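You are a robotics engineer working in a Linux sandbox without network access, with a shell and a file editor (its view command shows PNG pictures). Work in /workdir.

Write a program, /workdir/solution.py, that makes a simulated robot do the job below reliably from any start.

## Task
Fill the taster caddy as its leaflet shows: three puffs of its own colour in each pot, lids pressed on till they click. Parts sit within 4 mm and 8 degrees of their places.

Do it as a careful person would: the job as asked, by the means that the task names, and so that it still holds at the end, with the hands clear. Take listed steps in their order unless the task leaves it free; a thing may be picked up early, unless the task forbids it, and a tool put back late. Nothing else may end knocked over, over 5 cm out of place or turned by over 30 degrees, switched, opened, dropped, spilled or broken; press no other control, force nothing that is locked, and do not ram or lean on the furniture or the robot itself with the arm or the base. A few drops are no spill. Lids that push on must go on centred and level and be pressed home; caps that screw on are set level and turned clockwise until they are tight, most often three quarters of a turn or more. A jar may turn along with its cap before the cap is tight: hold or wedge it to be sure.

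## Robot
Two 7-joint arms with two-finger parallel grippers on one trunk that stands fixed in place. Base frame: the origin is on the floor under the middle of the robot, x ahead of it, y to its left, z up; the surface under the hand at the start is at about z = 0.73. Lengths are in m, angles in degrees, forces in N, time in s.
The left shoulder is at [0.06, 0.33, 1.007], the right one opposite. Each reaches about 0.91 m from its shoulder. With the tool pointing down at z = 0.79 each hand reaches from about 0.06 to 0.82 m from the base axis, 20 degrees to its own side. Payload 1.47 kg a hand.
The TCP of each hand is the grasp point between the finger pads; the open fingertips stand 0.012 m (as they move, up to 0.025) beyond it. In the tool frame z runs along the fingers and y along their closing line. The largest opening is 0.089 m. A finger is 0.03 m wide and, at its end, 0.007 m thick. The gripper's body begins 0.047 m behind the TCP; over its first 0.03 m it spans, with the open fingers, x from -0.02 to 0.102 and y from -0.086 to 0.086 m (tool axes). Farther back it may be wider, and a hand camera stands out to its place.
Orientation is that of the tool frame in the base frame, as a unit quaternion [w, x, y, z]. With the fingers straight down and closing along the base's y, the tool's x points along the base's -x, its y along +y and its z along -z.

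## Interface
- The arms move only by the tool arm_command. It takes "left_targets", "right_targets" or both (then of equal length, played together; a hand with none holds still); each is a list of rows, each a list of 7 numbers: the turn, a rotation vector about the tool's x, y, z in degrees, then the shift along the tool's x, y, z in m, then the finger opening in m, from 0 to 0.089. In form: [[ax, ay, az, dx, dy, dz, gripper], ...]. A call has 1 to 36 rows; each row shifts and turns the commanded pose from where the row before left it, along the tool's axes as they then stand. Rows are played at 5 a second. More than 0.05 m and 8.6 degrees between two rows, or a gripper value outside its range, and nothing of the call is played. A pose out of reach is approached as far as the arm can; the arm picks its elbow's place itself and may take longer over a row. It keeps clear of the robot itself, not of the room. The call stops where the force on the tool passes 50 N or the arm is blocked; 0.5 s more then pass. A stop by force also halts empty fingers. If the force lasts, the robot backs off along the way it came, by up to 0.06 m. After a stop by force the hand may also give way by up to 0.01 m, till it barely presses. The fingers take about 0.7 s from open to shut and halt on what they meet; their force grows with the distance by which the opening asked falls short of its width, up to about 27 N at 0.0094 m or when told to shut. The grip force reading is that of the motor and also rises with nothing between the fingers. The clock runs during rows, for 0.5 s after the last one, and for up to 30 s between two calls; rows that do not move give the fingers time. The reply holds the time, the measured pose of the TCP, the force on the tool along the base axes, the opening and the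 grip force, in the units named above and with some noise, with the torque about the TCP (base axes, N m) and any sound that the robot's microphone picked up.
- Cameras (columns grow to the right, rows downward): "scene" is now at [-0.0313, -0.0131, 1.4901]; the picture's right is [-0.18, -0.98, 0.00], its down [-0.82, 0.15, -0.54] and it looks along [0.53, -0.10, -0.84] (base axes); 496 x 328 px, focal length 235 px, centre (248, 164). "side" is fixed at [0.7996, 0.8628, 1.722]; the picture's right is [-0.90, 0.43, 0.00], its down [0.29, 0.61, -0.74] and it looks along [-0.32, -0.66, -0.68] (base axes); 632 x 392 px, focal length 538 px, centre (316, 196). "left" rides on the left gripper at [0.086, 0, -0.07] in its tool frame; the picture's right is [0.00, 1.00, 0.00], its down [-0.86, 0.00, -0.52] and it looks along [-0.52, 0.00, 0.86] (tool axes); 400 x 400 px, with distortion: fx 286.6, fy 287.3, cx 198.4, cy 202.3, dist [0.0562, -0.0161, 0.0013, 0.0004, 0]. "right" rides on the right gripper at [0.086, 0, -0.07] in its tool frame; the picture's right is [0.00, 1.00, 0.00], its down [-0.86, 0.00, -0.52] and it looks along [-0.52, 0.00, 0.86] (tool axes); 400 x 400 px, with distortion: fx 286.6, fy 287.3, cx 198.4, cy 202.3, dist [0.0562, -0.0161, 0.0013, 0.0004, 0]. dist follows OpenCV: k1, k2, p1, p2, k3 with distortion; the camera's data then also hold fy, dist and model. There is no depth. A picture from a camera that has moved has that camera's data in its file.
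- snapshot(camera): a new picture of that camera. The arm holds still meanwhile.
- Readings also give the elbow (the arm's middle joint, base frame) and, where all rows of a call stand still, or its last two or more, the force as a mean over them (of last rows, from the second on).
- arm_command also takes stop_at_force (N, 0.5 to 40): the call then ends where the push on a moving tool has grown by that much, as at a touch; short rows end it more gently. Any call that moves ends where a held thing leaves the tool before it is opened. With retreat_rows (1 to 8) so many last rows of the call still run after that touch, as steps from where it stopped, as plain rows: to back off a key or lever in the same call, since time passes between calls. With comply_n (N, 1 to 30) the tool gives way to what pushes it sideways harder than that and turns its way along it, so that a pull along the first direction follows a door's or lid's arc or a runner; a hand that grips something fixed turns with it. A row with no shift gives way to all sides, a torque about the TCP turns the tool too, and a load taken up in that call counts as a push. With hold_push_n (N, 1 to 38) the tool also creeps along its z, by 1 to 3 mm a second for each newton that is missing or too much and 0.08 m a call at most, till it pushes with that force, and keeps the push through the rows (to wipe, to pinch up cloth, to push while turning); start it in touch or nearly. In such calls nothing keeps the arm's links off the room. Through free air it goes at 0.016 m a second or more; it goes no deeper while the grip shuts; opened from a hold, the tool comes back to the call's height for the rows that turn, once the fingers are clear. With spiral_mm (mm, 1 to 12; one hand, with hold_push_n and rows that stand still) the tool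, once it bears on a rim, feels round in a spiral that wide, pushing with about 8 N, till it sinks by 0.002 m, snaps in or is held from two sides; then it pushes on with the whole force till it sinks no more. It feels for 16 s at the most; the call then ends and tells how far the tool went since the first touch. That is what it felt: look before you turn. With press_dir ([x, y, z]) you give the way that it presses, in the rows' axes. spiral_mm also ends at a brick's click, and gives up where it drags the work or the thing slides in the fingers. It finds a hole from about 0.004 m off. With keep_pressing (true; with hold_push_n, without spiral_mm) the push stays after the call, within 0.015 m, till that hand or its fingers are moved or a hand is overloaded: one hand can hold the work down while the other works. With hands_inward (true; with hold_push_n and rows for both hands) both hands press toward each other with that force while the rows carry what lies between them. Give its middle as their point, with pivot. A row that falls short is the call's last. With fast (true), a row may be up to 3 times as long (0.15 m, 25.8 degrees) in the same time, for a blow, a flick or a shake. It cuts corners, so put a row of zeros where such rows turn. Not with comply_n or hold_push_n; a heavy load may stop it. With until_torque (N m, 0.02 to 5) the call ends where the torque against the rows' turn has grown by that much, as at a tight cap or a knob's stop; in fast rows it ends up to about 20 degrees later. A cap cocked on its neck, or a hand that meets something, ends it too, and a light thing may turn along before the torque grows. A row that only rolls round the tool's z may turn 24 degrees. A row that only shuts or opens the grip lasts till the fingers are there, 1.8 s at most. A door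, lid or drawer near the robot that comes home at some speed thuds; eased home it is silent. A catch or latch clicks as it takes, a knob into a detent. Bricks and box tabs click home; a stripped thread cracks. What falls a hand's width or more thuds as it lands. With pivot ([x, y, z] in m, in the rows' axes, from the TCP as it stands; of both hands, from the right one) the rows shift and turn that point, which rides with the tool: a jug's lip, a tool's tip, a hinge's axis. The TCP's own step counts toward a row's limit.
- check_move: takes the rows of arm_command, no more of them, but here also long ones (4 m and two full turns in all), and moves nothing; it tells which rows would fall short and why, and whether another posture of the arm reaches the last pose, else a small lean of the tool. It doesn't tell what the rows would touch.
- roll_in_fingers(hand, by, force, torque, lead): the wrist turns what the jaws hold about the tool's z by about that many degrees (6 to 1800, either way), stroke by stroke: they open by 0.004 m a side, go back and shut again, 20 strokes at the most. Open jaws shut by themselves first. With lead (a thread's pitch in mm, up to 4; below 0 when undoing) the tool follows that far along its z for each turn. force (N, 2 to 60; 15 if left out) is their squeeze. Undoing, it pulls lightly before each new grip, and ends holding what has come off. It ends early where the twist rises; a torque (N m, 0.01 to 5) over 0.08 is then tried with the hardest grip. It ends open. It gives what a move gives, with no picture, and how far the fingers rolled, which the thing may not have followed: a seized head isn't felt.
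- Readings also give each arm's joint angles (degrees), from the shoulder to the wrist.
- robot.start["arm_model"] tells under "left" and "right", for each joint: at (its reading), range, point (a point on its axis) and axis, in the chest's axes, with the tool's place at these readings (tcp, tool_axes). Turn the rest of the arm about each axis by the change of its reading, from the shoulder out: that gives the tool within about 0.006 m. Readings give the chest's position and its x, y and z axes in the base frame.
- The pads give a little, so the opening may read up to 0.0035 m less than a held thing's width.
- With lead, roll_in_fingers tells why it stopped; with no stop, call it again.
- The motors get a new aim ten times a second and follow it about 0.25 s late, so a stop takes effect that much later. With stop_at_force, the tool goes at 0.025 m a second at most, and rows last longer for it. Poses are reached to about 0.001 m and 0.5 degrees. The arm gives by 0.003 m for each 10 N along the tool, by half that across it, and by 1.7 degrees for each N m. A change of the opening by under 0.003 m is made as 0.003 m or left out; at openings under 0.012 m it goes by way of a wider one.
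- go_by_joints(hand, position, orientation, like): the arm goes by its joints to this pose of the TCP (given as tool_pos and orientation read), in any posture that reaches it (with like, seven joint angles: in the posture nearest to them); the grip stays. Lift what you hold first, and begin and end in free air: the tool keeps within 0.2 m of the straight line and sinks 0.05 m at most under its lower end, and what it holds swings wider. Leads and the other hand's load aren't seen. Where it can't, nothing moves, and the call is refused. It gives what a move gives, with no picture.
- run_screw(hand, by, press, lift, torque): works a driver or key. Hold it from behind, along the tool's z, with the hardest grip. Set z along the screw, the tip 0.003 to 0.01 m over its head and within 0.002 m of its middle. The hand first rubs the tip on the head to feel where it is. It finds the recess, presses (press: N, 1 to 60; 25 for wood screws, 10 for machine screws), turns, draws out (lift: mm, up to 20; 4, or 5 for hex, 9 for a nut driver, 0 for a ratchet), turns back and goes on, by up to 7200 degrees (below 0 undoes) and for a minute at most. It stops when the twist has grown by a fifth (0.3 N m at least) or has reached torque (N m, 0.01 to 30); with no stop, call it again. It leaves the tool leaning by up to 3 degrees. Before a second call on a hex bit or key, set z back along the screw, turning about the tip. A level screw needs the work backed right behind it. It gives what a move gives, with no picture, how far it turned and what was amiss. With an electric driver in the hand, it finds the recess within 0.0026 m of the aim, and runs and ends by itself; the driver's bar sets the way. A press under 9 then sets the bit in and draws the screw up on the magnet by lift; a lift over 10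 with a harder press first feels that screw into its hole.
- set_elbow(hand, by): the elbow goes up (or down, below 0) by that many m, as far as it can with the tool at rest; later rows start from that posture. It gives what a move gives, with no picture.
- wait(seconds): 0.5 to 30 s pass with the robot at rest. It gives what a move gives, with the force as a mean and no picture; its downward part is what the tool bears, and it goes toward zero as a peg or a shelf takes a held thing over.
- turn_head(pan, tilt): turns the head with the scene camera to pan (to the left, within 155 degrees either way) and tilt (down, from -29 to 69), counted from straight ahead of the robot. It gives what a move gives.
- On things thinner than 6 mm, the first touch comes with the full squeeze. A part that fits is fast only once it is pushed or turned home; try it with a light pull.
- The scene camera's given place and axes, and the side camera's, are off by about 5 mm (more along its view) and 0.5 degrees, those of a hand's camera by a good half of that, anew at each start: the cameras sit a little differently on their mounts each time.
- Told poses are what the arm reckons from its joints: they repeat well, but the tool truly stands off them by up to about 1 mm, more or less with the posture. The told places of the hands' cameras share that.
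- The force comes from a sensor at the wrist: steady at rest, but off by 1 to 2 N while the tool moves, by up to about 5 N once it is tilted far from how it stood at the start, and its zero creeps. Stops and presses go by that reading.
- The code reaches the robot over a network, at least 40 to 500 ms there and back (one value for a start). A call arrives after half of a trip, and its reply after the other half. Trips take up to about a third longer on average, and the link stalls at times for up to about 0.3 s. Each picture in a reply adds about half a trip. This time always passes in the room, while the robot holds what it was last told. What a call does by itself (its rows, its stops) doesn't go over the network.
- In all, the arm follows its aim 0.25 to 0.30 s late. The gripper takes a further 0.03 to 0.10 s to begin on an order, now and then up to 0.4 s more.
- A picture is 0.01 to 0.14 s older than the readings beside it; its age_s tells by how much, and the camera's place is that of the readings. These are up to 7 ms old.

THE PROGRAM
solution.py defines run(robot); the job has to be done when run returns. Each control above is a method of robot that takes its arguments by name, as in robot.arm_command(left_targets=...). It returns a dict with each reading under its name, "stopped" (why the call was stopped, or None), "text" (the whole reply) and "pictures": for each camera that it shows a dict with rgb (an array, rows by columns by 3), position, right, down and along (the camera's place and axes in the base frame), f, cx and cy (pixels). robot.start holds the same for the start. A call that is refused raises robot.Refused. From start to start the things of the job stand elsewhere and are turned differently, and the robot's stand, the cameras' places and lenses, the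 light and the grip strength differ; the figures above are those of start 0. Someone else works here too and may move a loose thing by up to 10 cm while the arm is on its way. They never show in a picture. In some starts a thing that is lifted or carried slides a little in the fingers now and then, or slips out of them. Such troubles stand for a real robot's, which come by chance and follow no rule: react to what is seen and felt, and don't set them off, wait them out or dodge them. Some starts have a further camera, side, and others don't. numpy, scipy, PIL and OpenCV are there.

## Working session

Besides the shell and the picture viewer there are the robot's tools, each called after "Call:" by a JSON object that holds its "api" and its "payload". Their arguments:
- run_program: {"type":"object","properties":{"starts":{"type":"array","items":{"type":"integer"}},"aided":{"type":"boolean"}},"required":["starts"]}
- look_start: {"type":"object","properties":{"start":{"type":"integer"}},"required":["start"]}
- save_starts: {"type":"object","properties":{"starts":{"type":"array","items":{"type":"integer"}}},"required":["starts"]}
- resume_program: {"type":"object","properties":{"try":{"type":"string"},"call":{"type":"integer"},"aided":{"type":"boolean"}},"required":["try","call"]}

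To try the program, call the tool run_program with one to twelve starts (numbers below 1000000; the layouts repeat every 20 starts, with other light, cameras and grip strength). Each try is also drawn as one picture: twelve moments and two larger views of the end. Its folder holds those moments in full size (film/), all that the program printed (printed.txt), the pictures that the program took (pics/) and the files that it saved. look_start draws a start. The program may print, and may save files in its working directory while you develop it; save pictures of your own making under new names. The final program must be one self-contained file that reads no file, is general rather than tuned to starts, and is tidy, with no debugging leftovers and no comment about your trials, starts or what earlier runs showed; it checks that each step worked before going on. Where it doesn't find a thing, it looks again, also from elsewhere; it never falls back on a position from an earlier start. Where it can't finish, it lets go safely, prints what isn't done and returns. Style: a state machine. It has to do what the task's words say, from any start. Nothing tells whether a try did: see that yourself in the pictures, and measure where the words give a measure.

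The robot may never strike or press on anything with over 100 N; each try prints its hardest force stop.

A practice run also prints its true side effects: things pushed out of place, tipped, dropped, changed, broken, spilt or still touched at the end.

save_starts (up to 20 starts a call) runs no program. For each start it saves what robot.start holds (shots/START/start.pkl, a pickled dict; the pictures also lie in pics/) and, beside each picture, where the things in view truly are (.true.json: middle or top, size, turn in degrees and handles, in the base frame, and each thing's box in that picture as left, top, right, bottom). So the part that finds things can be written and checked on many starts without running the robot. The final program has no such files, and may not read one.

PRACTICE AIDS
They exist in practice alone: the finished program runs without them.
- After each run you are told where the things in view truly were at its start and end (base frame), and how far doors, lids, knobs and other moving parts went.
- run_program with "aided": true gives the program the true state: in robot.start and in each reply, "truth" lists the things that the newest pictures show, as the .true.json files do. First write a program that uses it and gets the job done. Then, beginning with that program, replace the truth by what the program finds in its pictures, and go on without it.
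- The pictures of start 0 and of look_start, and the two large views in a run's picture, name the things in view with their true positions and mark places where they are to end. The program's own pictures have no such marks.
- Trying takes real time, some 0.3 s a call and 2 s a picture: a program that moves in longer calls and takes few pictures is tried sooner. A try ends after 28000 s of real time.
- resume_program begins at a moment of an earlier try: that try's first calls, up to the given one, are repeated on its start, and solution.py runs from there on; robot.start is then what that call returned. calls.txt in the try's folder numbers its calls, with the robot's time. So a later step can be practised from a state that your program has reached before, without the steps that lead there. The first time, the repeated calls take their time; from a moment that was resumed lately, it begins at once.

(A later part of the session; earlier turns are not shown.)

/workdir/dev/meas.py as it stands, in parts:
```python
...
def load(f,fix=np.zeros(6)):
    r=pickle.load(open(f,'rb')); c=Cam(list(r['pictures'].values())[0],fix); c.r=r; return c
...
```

View /workdir/pics/m.png

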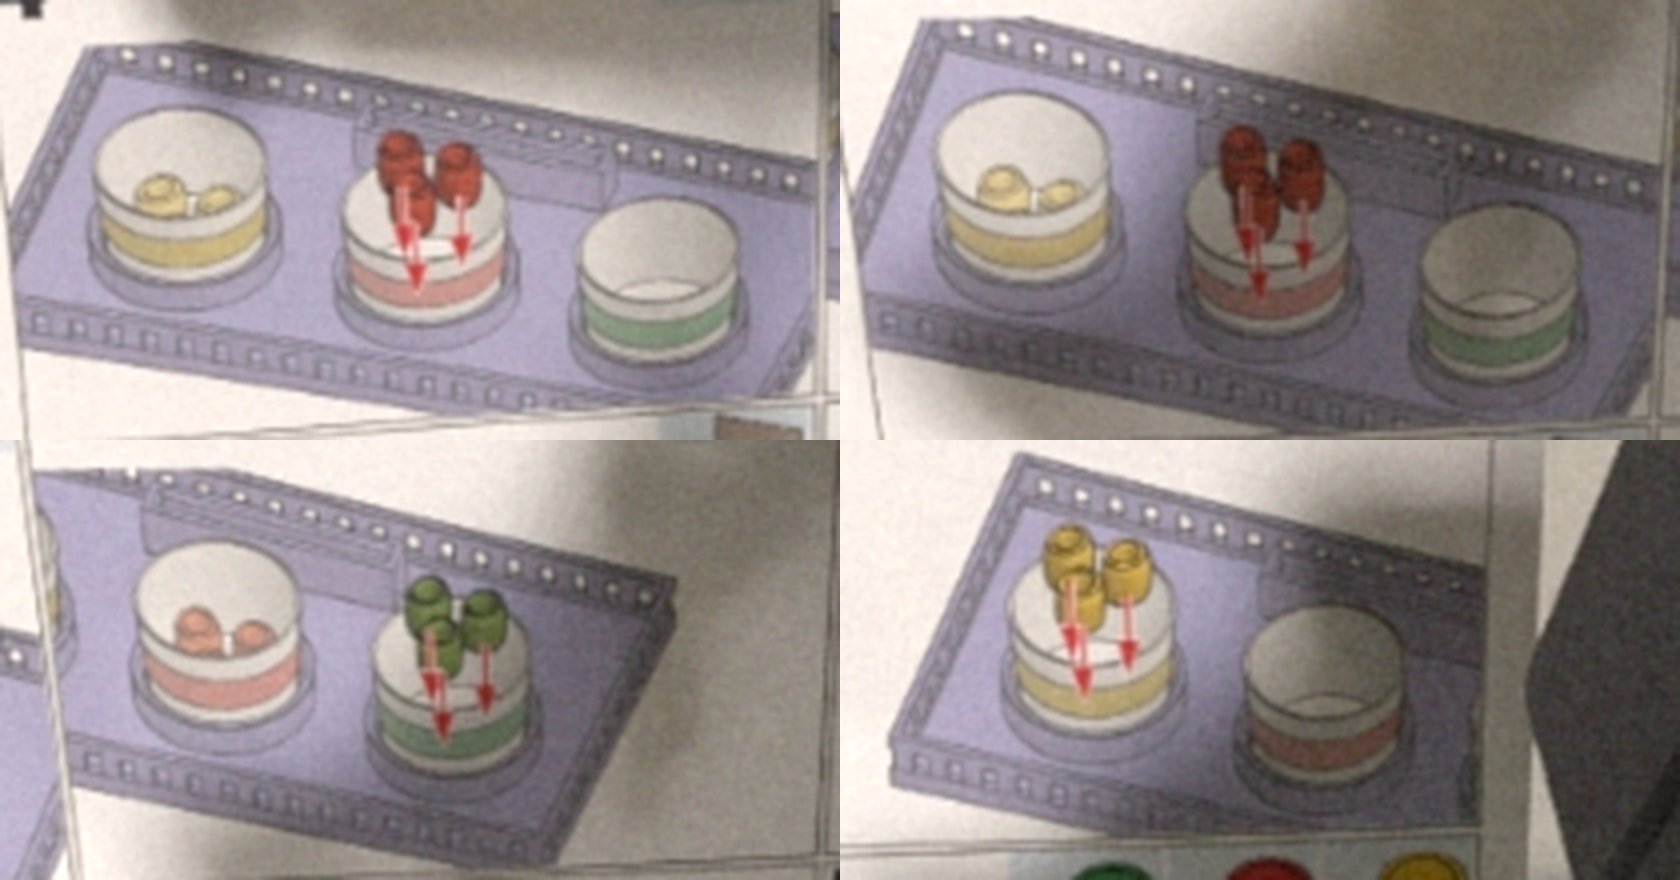

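View /workdir/pics/m2.png

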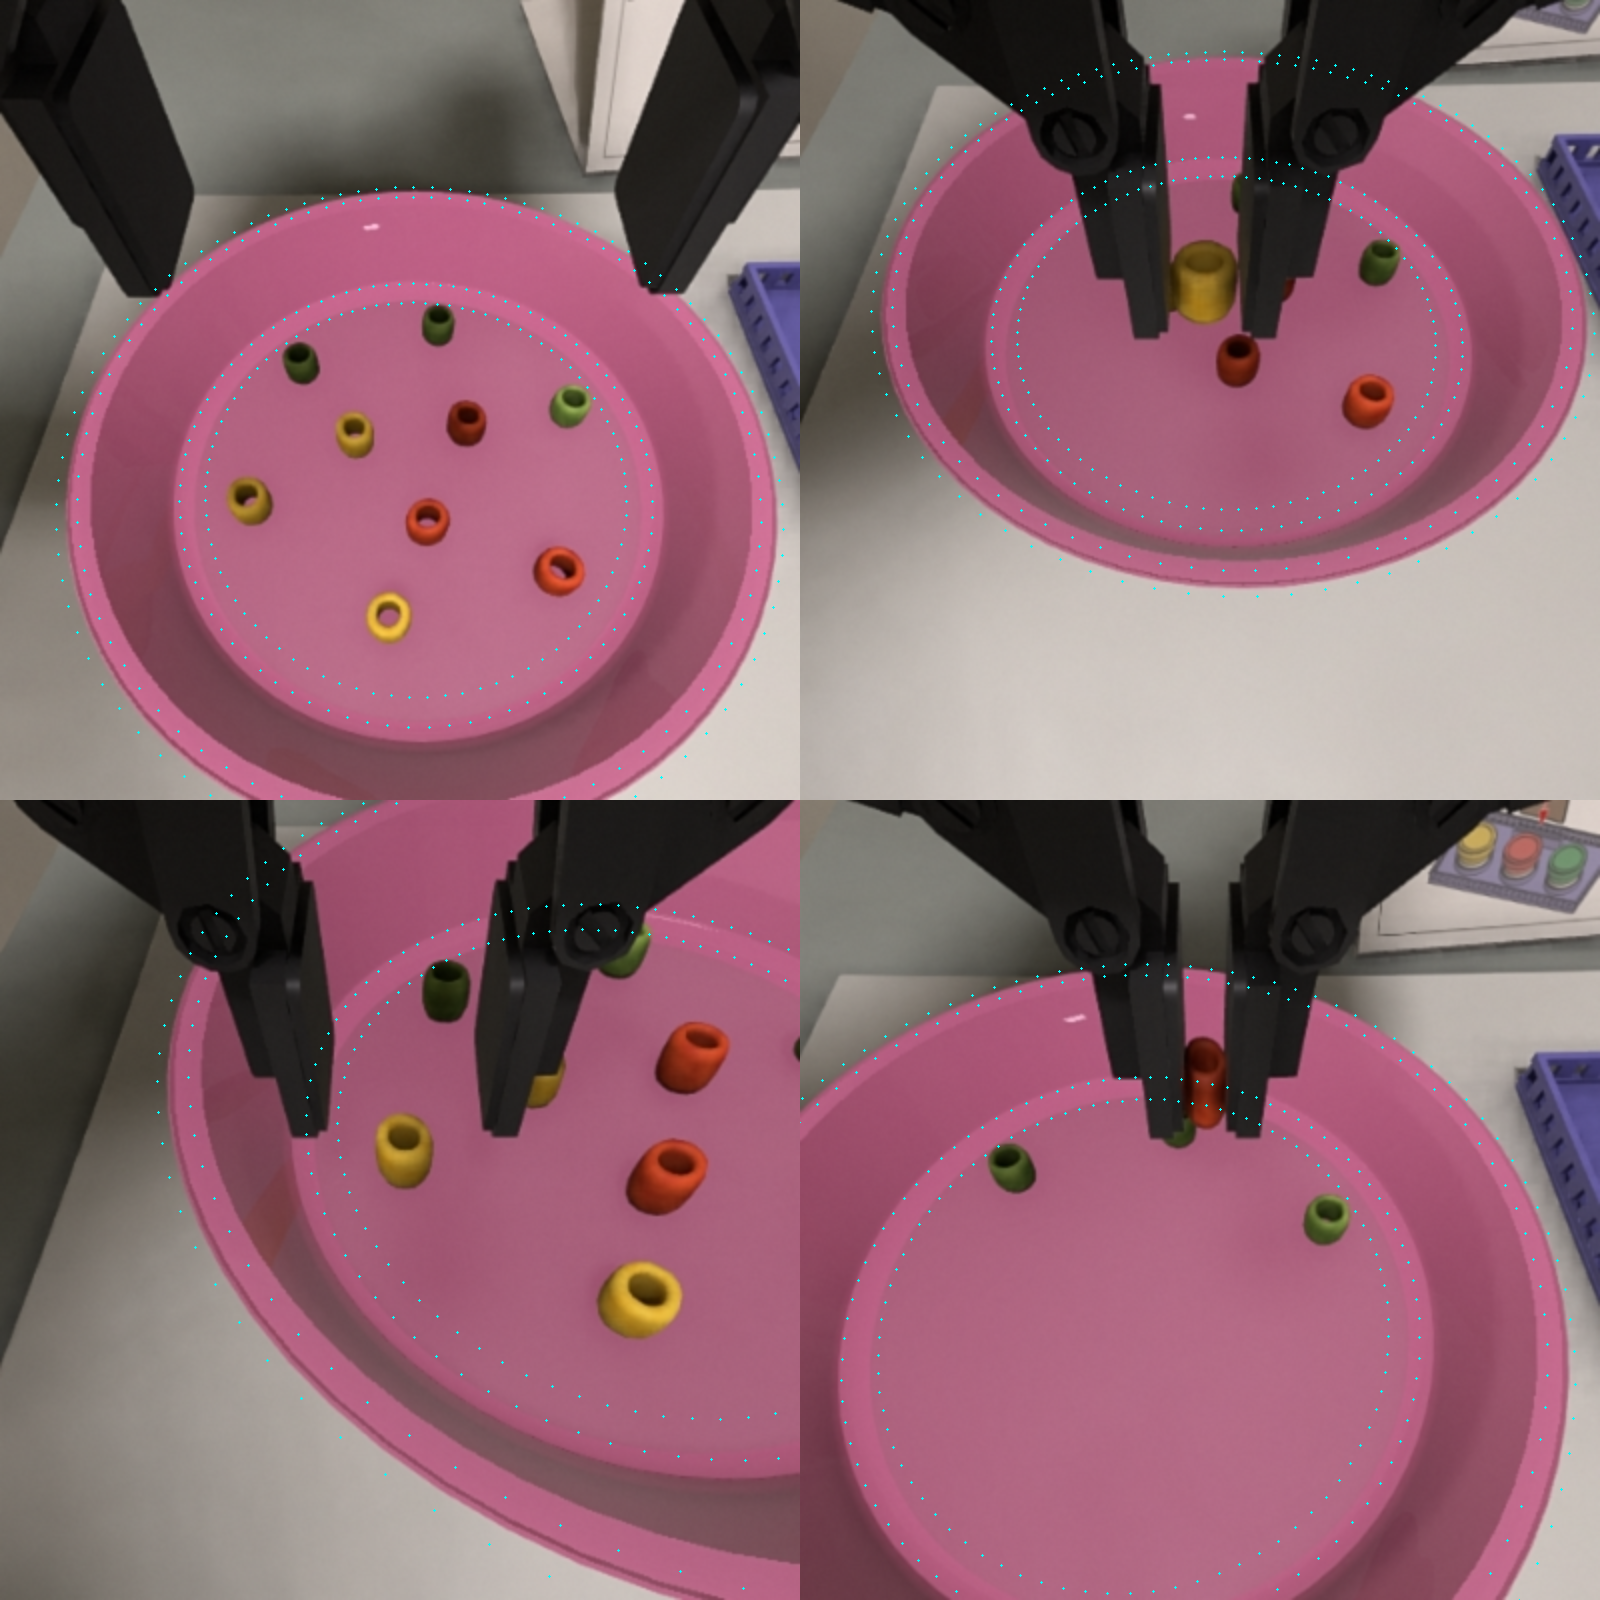

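```bash
cd /workdir; ls; ls dev runs shots/0 shots/0/pics; cat dev/base.py; cat dev/meas.py; cat dev/mont.py
```

```text
dev
pics
runs
shots
solution.py
start0
dev:
base.py
fix0.npy
m1.py
m2.py
m3.py
m4.py
meas.py
mont.py

runs:
002_start13
003_start0
004_start0
005_start0
006_start0
007_start0

shots/0:
pics
start.pkl

shots/0/pics:
000_left.json
000_left.png
000_left.true.json
000_right.json
000_right.png
000_right.true.json
000_scene.json
000_scene.png
000_scene.true.json
000_side.json
000_side.png
000_side.true.json
import numpy as np, cv2, pickle
from scipy.spatial.transform import Rotation as Rot

def quat_rot(q):
    return Rot.from_quat([q[1], q[2], q[3], q[0]])

def down(yaw=0.0, lean=0.0):
    """Tool pointing down, turned by yaw about the vertical; lean tips the fingers toward the camera's side."""
    return Rot.from_euler('z', yaw, degrees=True) * Rot.from_euler('y', 180 + lean, degrees=True)

class Arm:
    def __init__(s, robot, side):
        s.robot, s.side = robot, side
        s.take(robot.start)
        s.p, s.R, s.grip = s.mp.copy(), s.mR, 0.089
    def take(s, r):
        s.last = r
        s.mp = np.array(r[s.side + '_tool_pos']); s.mR = quat_rot(r[s.side + '_orientation'])
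        s.f = np.array(r[s.side + '_wrist_force']); s.w = r[s.side + '_gripper_width']
    def rows(s, p, R, grip, step=0.04, turn=8.0):
        p = np.array(p, float)
        rv = (s.R.inv() * R).as_rotvec()
        n = int(max(1, np.ceil(np.linalg.norm(p - s.p) / step), np.ceil(np.degrees(np.linalg.norm(rv)) / turn)))
        out = []
        for i in range(n):
            Ri = s.R * Rot.from_rotvec(rv * i / n)
            out.append([*np.degrees(rv / n), *Ri.inv().apply((p - s.p) / n), grip])
        s.p, s.R, s.grip = p, R, grip
        return [[float(x) for x in r] for r in out]
    def go(s, p, R=None, grip=None, step=0.04, still=0, **kw):
        rows = s.rows(p, s.R if R is None else R, s.grip if grip is None else grip, step)
        rows += [[0, 0, 0, 0, 0, 0, s.grip]] * still
        for i in range(0, len(rows), 36):
            r = s.robot.arm_command(**{s.side + '_targets': rows[i:i + 36]}, **kw)
            s.take(r)
            if r['stopped']:
                s.p, s.R = s.mp.copy(), s.mR
                break
        return r

def ext(w):
    y = 0.035465 - (0.089 - w) / 2
    return 0.0122 + np.sqrt(0.055 ** 2 - y ** 2) - 0.042039

class Dev:
    def __init__(s, robot):
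        s.robot = robot; s.L, s.R = Arm(robot, 'left'), Arm(robot, 'right'); s.truth = robot.start.get('truth'); s.n = 0
    def snap(s, A, name):
        r = s.robot.snapshot(camera=A.side)
        r['pose'] = (A.mp, A.mR.as_matrix(), A.w)
        s.n += 1
        pickle.dump(r, open(f'{s.n:02d}_{name}.pkl', 'wb'))
        s.truth = r.get('truth')
    def things(s, name):
        t = s.truth['things'] if isinstance(s.truth, dict) else s.truth
        return [a for a in t if a['name'] == name]
    def show(s, name):
        print('  truth', name, [(a['centre'], a['yaw'], a['tilt'], a['size']) for a in s.things(name)])
    def say(s, A, tag):
        r = A.last
        known = ('clock', 'left_', 'right_', 'chest', 'head', 'left j', 'right j')
        print(tag, 'p', A.mp, 'f', A.f, 'tq', r[A.side + '_torque'], 'w', A.w, 'ff', r[A.side + '_finger_force'], [l[:130] for l in r['text'].split('\n') if not l.startswith(known)])
import pickle, glob, cv2, numpy as np
from scipy.spatial.transform import Rotation as Rot
from scipy.optimize import least_squares
class Cam:
    def __init__(s,p,fix=np.zeros(6)):
        s.p=p; s.rgb=p['rgb']; R=np.array([p['right'],p['down'],p['along']]).T
        s.R0=Rot.from_matrix(R).as_matrix(); s.o0=np.array(p['position'])
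        s.K=np.array([[p['f'],0,p['cx']],[0,p.get('fy',p['f']),p['cy']],[0,0,1]]); s.d=np.array(p.get('dist',np.zeros(5)),float); s.fix(fix)
    def fix(s,f):
        s.o=s.o0+s.R0@f[:3]; s.R=s.R0@Rot.from_rotvec(f[3:6]).as_matrix()
    def proj(s,P):
        P=np.asarray(P,float); q=(P.reshape(-1,3)-s.o)@s.R
        return cv2.projectPoints(q,np.zeros(3),np.zeros(3),s.K,s.d)[0].reshape(P.shape[:-1]+(2,))
    def ray(s,uv):
        q=cv2.undistortPoints(np.asarray(uv,float).reshape(-1,1,2),s.K,s.d).reshape(-1,2)
        return np.c_[q,np.ones(len(q))]@s.R.T
    def hit(s,uv,z):
        d=s.ray(uv); return s.o+d*((z-s.o[2])/d[:,2:3])
    def ortho(s,c,z,half,res):
        n=int(half/res); g=np.arange(-n,n+1)*res
        X,Y=np.meshgrid(c[0]-g,c[1]-g,indexing='ij')
        uv=s.proj(np.stack([X,Y,np.full_like(X,z)],-1)).astype(np.float32)
        return cv2.remap(s.rgb,uv[...,0],uv[...,1],cv2.INTER_CUBIC),X,Y
def load(f,fix=np.zeros(6)):
    r=pickle.load(open(f,'rb')); c=Cam(list(r['pictures'].values())[0],fix); c.r=r; return c
if __name__=='__main__':
    fs=sorted(glob.glob('runs/005_start0/c*.pkl')); cams=[load(f) for f in fs]
    dots=np.array([[.48,.09,.742],[.48,.015,.742],[.48,-.06,.742]])
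    obs=[]
    for i,c in enumerate(cams):
        for k in range(3):
            im,X,Y=c.ortho(dots[k],.742,.022,.0004); im=im.astype(float)
            uv=c.proj(dots[k])
            if min(uv)<35 or max(uv)>365 or (i,k) in[(14,2),(13,2)]: continue
            v=[im[...,0]+im[...,1]-2*im[...,2], im[...,0]-im[...,2], im[...,1]-im[...,2]][k]/(im.sum(-1)+10)
            v=cv2.GaussianBlur(v,(0,0),1); t=(np.percentile(v,90)+np.percentile(v,40))/2
            m=v>t; P=np.array([X[m].mean(),Y[m].mean(),.742]); obs.append((i,k,c.proj(P),np.sqrt(m.sum()/np.pi)*.4))
    def res(x):
        for c in cams:c.fix(x[:6])
        D=x[6:].reshape(3,3)
        return np.concatenate([cams[i].proj(D[k])-uv for i,k,uv,_ in obs]+[x[:3]/.003*.3,x[3:6]/.005*.3])
    r=least_squares(res,np.r_[np.zeros(6),dots.ravel()],x_scale=.001,loss='soft_l1',f_scale=.5)
    print(r.x[:3]*1000,np.degrees(r.x[3:6])); print(r.x[6:].reshape(3,3).round(4)); np.save('dev/fix0.npy',r.x[:6])
    for o,e in zip(obs,r.fun[:-6].reshape(-1,2)): print(o[0],o[1],e.round(2),round(o[3],2), end=' | ')
    print(np.sqrt(np.diag(np.linalg.inv(r.jac.T@r.jac)))*.5*1000)
    for i in (0,4,7,8):
        c=cams[i]; p,R,w=c.r['pose']; print(R.T@(c.o0-p), (R.T@c.R0).round(4))
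import sys, pickle, cv2, numpy as np, os
# usage: mont.py out cols scale rot files...
out, cols, sc, rot = sys.argv[1], int(sys.argv[2]), float(sys.argv[3]), int(sys.argv[4])
ims=[]
for f in sys.argv[5:]:
    if f.endswith('.pkl'):
        im=list(pickle.load(open(f,'rb'))['pictures'].values())[0]['rgb'][:,:,::-1].copy()
    else: im=cv2.imread(f)
    if rot: im=im[::-1,::-1].copy()
    im=cv2.resize(im,None,fx=sc,fy=sc,interpolation=cv2.INTER_CUBIC if sc>1 else cv2.INTER_AREA)
    cv2.putText(im,os.path.basename(f)[:-4],(4,14),0,0.5,(0,255,255),1)
    ims.append(im)
h=max(i.shape[0] for i in ims); w=max(i.shape[1] for i in ims)
ims=[cv2.copyMakeBorder(i,0,h-i.shape[0],0,w-i.shape[1],0) for i in ims]
while len(ims)%cols: ims.append(np.zeros_like(ims[0]))
cv2.imwrite(out,np.vstack([np.hstack(ims[i:i+cols]) for i in range(0,len(ims),cols)]))
```

View /workdir/start0/pics/000_scene.png

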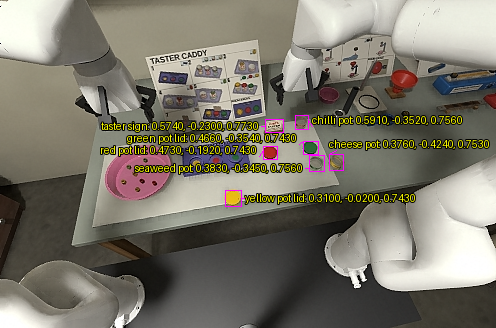

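View /workdir/start0/pics/000_side.png

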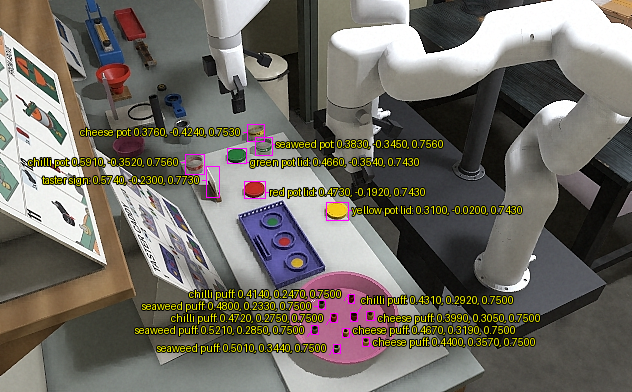

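```bash
cd /workdir; for d in runs/00[4567]*; do echo $d; ls $d | tr '\n' ' '; echo; done; cat solution.py | sed -n 60,200p; cat shots/0/pics/000_scene.true.json | head -60
```

```text
runs/004_start0
bowl0.pkl bowl1.pkl caddy0.pkl caddy1.pkl caddy2.pkl calls.txt film film.png leaf0.pkl leaf1.pkl leaf2.pkl leaf3.pkl leaf4.pkl leaf5.pkl leaf6.pkl leaf7.pkl leaf8.pkl leaf9.pkl lid0.pkl pics pot0.pkl pot1.pkl printed.txt sign0.pkl sign1.pkl sign2.pkl sign3.pkl solution.py 
runs/005_start0
c00.pkl c01.pkl c02.pkl c03.pkl c04.pkl c05.pkl c06.pkl c07.pkl c08.pkl c09.pkl c10.pkl c11.pkl c12.pkl c13.pkl c14.pkl c15.pkl c16.pkl c17.pkl calls.txt film film.png pics printed.txt solution.py w00.pkl w16.pkl w40.pkl w60.pkl w75.pkl w89.pkl 
runs/006_start0
01_seaweed_pre.pkl 02_seaweed_held.pkl 03_seaweed_over.pkl 04_seaweed_in.pkl 05_chilli_pre.pkl 06_chilli_held.pkl 07_chilli_over.pkl 08_chilli_in.pkl 09_cheese_pre.pkl 10_cheese_held.pkl 11_cheese_over.pkl 12_cheese_in.pkl 13_puff_pre.pkl 14_puff_held.pkl 15_puff_in.pkl 16_puff_pre.pkl 17_puff_held.pkl 18_puff_in.pkl 19_puff_pre.pkl 20_puff_held.pkl 21_puff_in.pkl 22_puff_pre.pkl 23_puff_held.pkl 24_puff_in.pkl 25_puff_pre.pkl 26_puff_held.pkl 27_puff_in.pkl 28_puff_pre.pkl 29_puff_held.pkl 30_puff_in.pkl 31_green_pre.pkl 32_green_held.pkl 33_green_over.pkl 34_green_on.pkl 35_red_pre.pkl 36_red_held.pkl 37_red_over.pkl 38_red_on.pkl 39_yellow_pre.pkl 40_yellow_held.pkl 41_yellow_over.pkl 42_yellow_on.pkl 43_sign_pre.pkl 44_sign_held.pkl 45_sign_over.pkl 46_sign_in.pkl calls.txt film film.png pics printed.txt solution.py 
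runs/007_start0
01_green.pkl 02_red.pkl 03_yellow.pkl 04_front.pkl 05_leaf.pkl 06_leaf.pkl 07_leaf.pkl 08_leaf.pkl 09_leaf.pkl 10_leaf.pkl calls.txt film film.png pics printed.txt solution.py 
        r = A.last
        known = ('clock', 'left_', 'right_', 'chest', 'head', 'left j', 'right j')
        print(tag, 'p', A.mp, 'f', A.f, 'tq', r[A.side + '_torque'], 'w', A.w, 'ff', r[A.side + '_finger_force'], [l[:130] for l in r['text'].split('\n') if not l.startswith(known)])

def run(robot):
    D = Dev(robot); L, R = D.L, D.R
    R.go(R.p, grip=0.02)
    for lid, t, mode in (('green', [0.478, -0.057], 0), ('red', [0.477, 0.021], 1), ('yellow', [0.475, 0.097], 2)):
        R.go([*R.p[:2], 0.88]); R.go([*t, 0.88], down(-90), 0.016); R.go([*t, 0.815], step=0.02)
        R.go([*t, 0.80], step=0.002, stop_at_force=3); D.say(R, 'touch')
        if mode == 0:
            for k in range(12):
                R.go(R.p - [0, 0, 0.0015], still=1); D.say(R, 'press')
                if R.f[2] > 36: break
        elif mode == 1:
            for f in (15, 22, 30, 38):
                R.go(R.p, still=15, hold_push_n=f); D.say(R, f'hold {f}')
        else:
            R.go(R.p - [0, 0, 0.02], step=0.001, stop_at_force=38); D.say(R, 'push')
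        print({k: v for k, v in R.last.items() if k not in ('text', 'truth', 'pictures') and not k.startswith(('left', 'chest'))})
        R.go(R.p + [0, 0, 0.02], step=0.01); D.say(R, 'up'); R.p = R.mp.copy()
        R.go([*t, 0.80], step=0.002, stop_at_force=3); D.say(R, 'touch')
        R.go([*t, 0.86]); D.snap(R, lid); D.show(lid + ' pot lid')
    R.go([0.4, -0.2, 0.92], down(-90), 0.089)
    R.go([0.40, 0.02, 0.92], down(0, -20)); R.go([0.40, 0.02, 0.82], down(0, -35)); D.snap(R, 'front')
    R.go([0.40, 0.02, 0.95], down(0, -10))
    for y in (0.13, 0.0, -0.13):
        R.go([0.70, y, 0.95], down(0, -20)); R.go([0.78, y, 0.93], down(0, -25)); D.snap(R, 'leaf'); R.go([0.735, y, 0.87], down(0, -20)); D.snap(R, 'leaf'); R.go([0.70, y, 0.95], down(0, -20))
{"time_s": 0.0, "things": [{"name": "cheese pot", "centre": [0.376, -0.424, 0.753], "size": [0.051, 0.051, 0.036], "yaw": 148.0, "tilt": 15, "foot_top_z": [0.727, 0.779], "box": [329, 154, 343, 170]}, {"name": "cheese puff", "centre": [0.44, 0.357, 0.75], "size": [0.016, 0.016, 0.016], "yaw": 48.0, "tilt": 0, "foot_top_z": [0.742, 0.758]}, {"name": "cheese puff", "centre": [0.399, 0.305, 0.75], "size": [0.016, 0.016, 0.016], "yaw": -173.0, "tilt": 0, "foot_top_z": [0.742, 0.758]}, {"name": "cheese puff", "centre": [0.467, 0.319, 0.75], "size": [0.016, 0.016, 0.016], "yaw": 59.0, "tilt": 0, "foot_top_z": [0.742, 0.758]}, {"name": "chilli pot", "centre": [0.591, -0.352, 0.756], "size": [0.051, 0.051, 0.036], "yaw": 142.0, "tilt": 0, "foot_top_z": [0.738, 0.774], "box": [295, 115, 308, 129]}, {"name": "chilli puff", "centre": [0.431, 0.292, 0.75], "size": [0.016, 0.016, 0.016], "yaw": 155.0, "tilt": 0, "foot_top_z": [0.742, 0.758]}, {"name": "chilli puff", "centre": [0.414, 0.247, 0.75], "size": [0.016, 0.016, 0.016], "yaw":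 119.0, "tilt": 0, "foot_top_z": [0.742, 0.758]}, {"name": "chilli puff", "centre": [0.472, 0.275, 0.75], "size": [0.016, 0.016, 0.016], "yaw": -62.0, "tilt": 0, "foot_top_z": [0.742, 0.758]}, {"name": "seaweed pot", "centre": [0.383, -0.345, 0.756], "size": [0.051, 0.051, 0.036], "yaw": -90.0, "tilt": 0, "foot_top_z": [0.738, 0.774], "box": [309, 155, 324, 171]}, {"name": "seaweed puff", "centre": [0.501, 0.344, 0.75], "size": [0.016, 0.016, 0.016], "yaw": 173.0, "tilt": 0, "foot_top_z": [0.742, 0.758]}, {"name": "seaweed puff", "centre": [0.521, 0.285, 0.75], "size": [0.016, 0.016, 0.016], "yaw": 153.0, "tilt": 0, "foot_top_z": [0.742, 0.758]}, {"name": "seaweed puff", "centre": [0.48, 0.233, 0.75], "size": [0.016, 0.016, 0.016], "yaw": -161.0, "tilt": 0, "foot_top_z": [0.742, 0.758]}, {"name": "taster sign", "centre": [0.574, -0.23, 0.773], "size": [0.07, 0.003, 0.07], "yaw": -90.0, "tilt": 2, "foot_top_z": [0.738, 0.808], "box": [265, 119, 283, 132]}, {"name": "yellow pot lid", "centre": [0.31, -0.02, 0.743], "size": [0.057, 0.057, 0.01], "yaw": -166.0, "tilt": 0, "foot_top_z": [0.738, 0.748], "box": [225, 190, 241, 206]}, {"name": "red pot lid", "centre": [0.473, -0.192, 0.743], "size": [0.057, 0.057, 0.01], "yaw": 165.0, "tilt": 0, "foot_top_z": [0.738, 0.748], "box": [263, 146, 277, 159]}, {"name": "green pot lid", "centre": [0.466, -0.354, 0.743], "size": [0.057, 0.057, 0.01], "yaw": -45.0, "tilt": 0, "foot_top_z": [0.738, 0.748], "box": [303, 141, 318, 154]}]}
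```

```bash
cd /workdir; python3 - <<'E'
import json,glob,pickle,numpy as np
for s in range(20):
    T={}
    for f in glob.glob(f'shots/{s}/pics/*.true.json'):
        d=json.load(open(f)); d=d['things'] if isinstance(d,dict) else d
        for t in d:
            if 'puff' not in t['name']: T[t['name']]=t
    sg=T.get('taster sign')
    st=pickle.load(open(f'shots/{s}/start.pkl','rb'))
    if sg:
        c=np.array(sg['centre'][:2])-[.098,-.25]
    else: c=np.zeros(2)
    print(s,'c',c.round(3),list(st['pictures']),st['head pan, tilt'],st['left_tool_pos'],st['right_tool_pos'])
    print('    ',' | '.join(f"{n.replace(' pot','').replace('taster ','')} {t['centre'][0]-c[0]:.3f},{t['centre'][1]-c[1]:.3f},{t['centre'][2]:.3f} t{t.get('tilt',0):.0f}" for n,t in sorted(T.items()) if 'sign' not in n))
E
```

```text
0 c [0.476 0.02 ] ['scene', 'right', 'left', 'side'] [-10.5, 57.0] [0.416, 0.2025, 1.0683] [0.4852, -0.2555, 1.0004]
     cheese -0.100,-0.444,0.753 t15 | chilli 0.115,-0.372,0.756 t0 | green lid -0.010,-0.374,0.743 t0 | red lid -0.003,-0.212,0.743 t0 | seaweed -0.093,-0.365,0.756 t0 | yellow lid -0.166,-0.040,0.743 t0
1 c [ 0.626 -0.08 ] ['scene', 'right', 'left', 'side'] [-8.8, 50.2] [0.4459, 0.1244, 0.9788] [0.4769, -0.2313, 0.991]
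     cheese -0.175,-0.165,0.756 t0 | chilli -0.172,-0.365,0.756 t0 | green lid 0.007,-0.365,0.743 t0 | red lid 0.155,-0.338,0.742 t13 | seaweed -0.073,-0.385,0.756 t0 | yellow lid 0.034,-0.211,0.743 t0
2 c [0.576 0.02 ] ['scene', 'right', 'left', 'side'] [3.3, 55.5] [0.4271, 0.1768, 1.0057] [0.4301, -0.1708, 1.0418]
     cheese 0.091,-0.420,0.756 t0 | chilli -0.156,-0.006,0.756 t0 | green lid -0.046,-0.387,0.743 t0 | red lid -0.177,-0.112,0.743 t0 | seaweed -0.101,-0.290,0.756 t0 | yellow lid 0.075,-0.167,0.743 t0
3 c [0.476 0.12 ] ['scene', 'right', 'left', 'side'] [11.8, 60.3] [0.4782, 0.4265, 1.0231] [0.384, -0.0764, 1.069]
     cheese -0.173,-0.258,0.756 t0 | chilli 0.120,-0.328,0.756 t0 | green lid 0.007,-0.365,0.743 t0 | red lid 0.044,-0.265,0.743 t0 | seaweed -0.075,-0.315,0.756 t0 | yellow lid -0.052,-0.203,0.743 t0
4 c [0.526 0.07 ] ['scene', 'right', 'left', 'side'] [6.1, 55.6] [0.4502, 0.3476, 0.9843] [0.4528, -0.0959, 1.0289]
     cheese -0.134,-0.106,0.756 t0 | chilli -0.123,-0.199,0.756 t0 | green lid 0.007,-0.365,0.743 t0 | red lid 0.007,-0.275,0.743 t0 | seaweed -0.082,-0.380,0.756 t0 | yellow lid 0.123,-0.373,0.743 t0
5 c [0.476 0.12 ] ['scene', 'right', 'left', 'side'] [7.1, 57.8] [0.4072, 0.3004, 1.0388] [0.388, -0.0533, 1.0771]
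     cheese -0.165,-0.279,0.756 t0 | chilli -0.074,-0.266,0.756 t0 | green lid 0.007,-0.365,0.743 t0 | red lid 0.030,-0.282,0.743 t0 | seaweed -0.099,-0.386,0.756 t0 | yellow lid 0.156,-0.277,0.741 t13
6 c [0.426 0.12 ] ['scene', 'right', 'left', 'side'] [0.1, 60.3] [0.3946, 0.35, 1.0741] [0.4587, -0.0622, 1.0167]
     cheese -0.130,-0.183,0.756 t0 | chilli 0.123,-0.148,0.756 t0 | green lid 0.007,-0.365,0.743 t0 | red lid -0.005,-0.174,0.743 t0 | seaweed -0.123,-0.282,0.756 t0 | yellow lid -0.185,-0.368,0.743 t16
7 c [0.426 0.07 ] ['scene', 'right', 'left', 'side'] [7.0, 62.0] [0.3813, 0.2613, 1.0716] [0.4599, -0.0439, 1.0217]
     cheese -0.196,0.026,0.753 t15 | chilli -0.147,-0.202,0.756 t0 | green lid 0.007,-0.365,0.743 t0 | red lid 0.007,-0.275,0.743 t0 | seaweed -0.064,-0.353,0.756 t0 | yellow lid -0.170,-0.084,0.743 t0
8 c [0.476 0.02 ] ['scene', 'right', 'left', 'side'] [-9.7, 56.3] [0.4763, 0.2376, 0.9951] [0.3854, -0.07, 1.0624]
     cheese -0.156,0.073,0.756 t0 | chilli 0.160,-0.312,0.753 t15 | green lid 0.007,-0.365,0.743 t0 | red lid -0.006,-0.241,0.743 t0 | seaweed -0.127,-0.389,0.756 t0 | yellow lid -0.163,-0.018,0.743 t0
9 c [ 0.476 -0.03 ] ['scene', 'right', 'left', 'side'] [-16.0, 56.2] [0.3746, 0.1141, 1.0762] [0.4006, -0.2299, 1.0802]
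     cheese -0.152,-0.442,0.753 t16 | chilli 0.078,-0.336,0.756 t0 | green lid 0.007,-0.365,0.743 t0 | red lid -0.156,-0.271,0.743 t0 | seaweed -0.112,-0.356,0.756 t0 | yellow lid -0.142,0.009,0.743 t0
10 c [0.526 0.07 ] ['scene', 'right', 'left', 'side'] [-0.4, 55.5] [0.3904, 0.2476, 1.0562] [0.4812, -0.0939, 1.0387]
     cheese -0.124,-0.135,0.756 t0 | chilli -0.086,-0.242,0.756 t0 | green lid -0.002,-0.358,0.743 t0 | red lid -0.172,-0.402,0.743 t0 | seaweed -0.093,-0.365,0.756 t0 | yellow lid 0.096,-0.339,0.743 t0
11 c [0.576 0.02 ] ['scene', 'right', 'left', 'side'] [-1.2, 53.4] [0.4245, 0.1849, 1.028] [0.4393, -0.1465, 1.0269]
     cheese -0.150,-0.172,0.756 t0 | chilli -0.157,-0.080,0.756 t0 | green lid -0.052,-0.290,0.743 t0 | red lid 0.039,-0.180,0.743 t0 | seaweed -0.081,-0.386,0.756 t0 | yellow lid 0.087,-0.344,0.743 t0
12 c [ 0.526 -0.03 ] ['scene', 'right', 'left', 'side'] [-1.1, 55.6] [0.4591, 0.1903, 0.9942] [0.5815, -0.2152, 0.9776]
     cheese -0.121,-0.210,0.756 t0 | chilli 0.093,-0.410,0.756 t0 | green lid 0.007,-0.365,0.743 t0 | red lid -0.151,-0.111,0.743 t0 | seaweed -0.104,-0.291,0.756 t0 | yellow lid -0.160,0.011,0.743 t0
13 c [ 0.426 -0.03 ] ['scene', 'right', 'left', 'side'] [-8.7, 62.0] [0.467, 0.2565, 1.0359] [0.4368, -0.1526, 1.0375]
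     cheese -0.155,0.011,0.756 t0 | chilli -0.120,-0.107,0.756 t0 | green lid 0.007,-0.365,0.743 t0 | red lid 0.135,-0.149,0.743 t0 | seaweed -0.021,-0.294,0.756 t0 | yellow lid -0.129,-0.266,0.743 t0
14 c [0.626 0.02 ] ['scene', 'right', 'left', 'side'] [0.6, 53.1] [0.4386, 0.1474, 1.0333] [0.4397, -0.1436, 1.031]
     cheese -0.072,-0.441,0.754 t16 | chilli -0.189,-0.340,0.755 t22 | green lid 0.007,-0.365,0.743 t0 | red lid 0.087,-0.388,0.743 t0 | seaweed -0.076,-0.343,0.756 t0 | yellow lid -0.172,-0.127,0.743 t0
15 c [ 0.526 -0.08 ] ['scene', 'right', 'left', 'side'] [-9.9, 54.6] [0.4298, 0.1712, 1.0308] [0.4783, -0.2946, 0.9836]
     cheese -0.176,-0.010,0.756 t0 | chilli 0.079,-0.345,0.756 t0 | green lid -0.018,-0.389,0.743 t0 | red lid -0.106,-0.113,0.743 t0 | seaweed -0.125,-0.387,0.756 t0 | yellow lid -0.158,-0.240,0.743 t0
16 c [0.526 0.12 ] ['scene', 'right', 'left', 'side'] [5.9, 53.3] [0.4604, 0.3168, 0.981] [0.4554, -0.081, 1.0424]
     cheese 0.133,-0.080,0.756 t0 | chilli -0.074,-0.443,0.753 t15 | green lid 0.007,-0.365,0.743 t0 | red lid 0.109,-0.371,0.743 t0 | seaweed -0.083,-0.330,0.756 t0 | yellow lid -0.103,-0.232,0.743 t0
17 c [ 0.526 -0.03 ] ['scene', 'right', 'left', 'side'] [-3.8, 56.1] [0.4303, 0.1698, 1.0343] [0.4248, -0.1845, 1.0163]
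     cheese 0.122,-0.117,0.756 t0 | chilli -0.191,-0.402,0.754 t20 | green lid 0.013,-0.389,0.743 t0 | red lid 0.045,-0.213,0.743 t0 | seaweed -0.071,-0.359,0.756 t0 | yellow lid -0.188,-0.125,0.742 t14
18 c [0.476 0.07 ] ['scene', 'right', 'left', 'side'] [-0.9, 57.2] [0.4276, 0.256, 1.0286] [0.4533, -0.0923, 0.9821]
     cheese -0.153,-0.203,0.756 t0 | chilli -0.133,0.000,0.756 t0 | green lid 0.007,-0.365,0.743 t0 | red lid -0.012,-0.268,0.743 t0 | seaweed -0.120,-0.350,0.756 t0 | yellow lid -0.132,-0.115,0.743 t0
19 c [ 0.576 -0.08 ] ['scene', 'right', 'left', 'side'] [-13.7, 51.8] [0.4396, 0.1446, 1.0603] [0.4247, -0.1833, 1.0349]
     cheese -0.133,0.059,0.756 t0 | chilli -0.008,-0.170,0.756 t0 | green lid -0.101,-0.284,0.743 t0 | red lid 0.153,-0.280,0.742 t14 | seaweed -0.093,-0.365,0.756 t0 | yellow lid -0.186,-0.207,0.743 t15
```

```bash
cd /workdir; mkdir -p /tmp/v; python3 dev/mont.py /tmp/v/a.png 4 1 1 runs/006_start0/0[1-9]*.pkl runs/006_start0/1[0-2]*.pkl; python3 dev/mont.py /tmp/v/b.png 4 1 1 runs/006_start0/1[3-8]*.pkl runs/006_start0/3[1-4]*.pkl runs/006_start0/4[45]*.pkl;  python3 dev/mont.py /tmp/v/c.png 4 1 1 runs/004_start0/{bowl0,bowl1,caddy0,caddy1,lid0,pot0,pot1,sign0,sign1,sign2,sign3}.pkl runs/007_start0/04_front.pkl
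```

```text
(no output)
```

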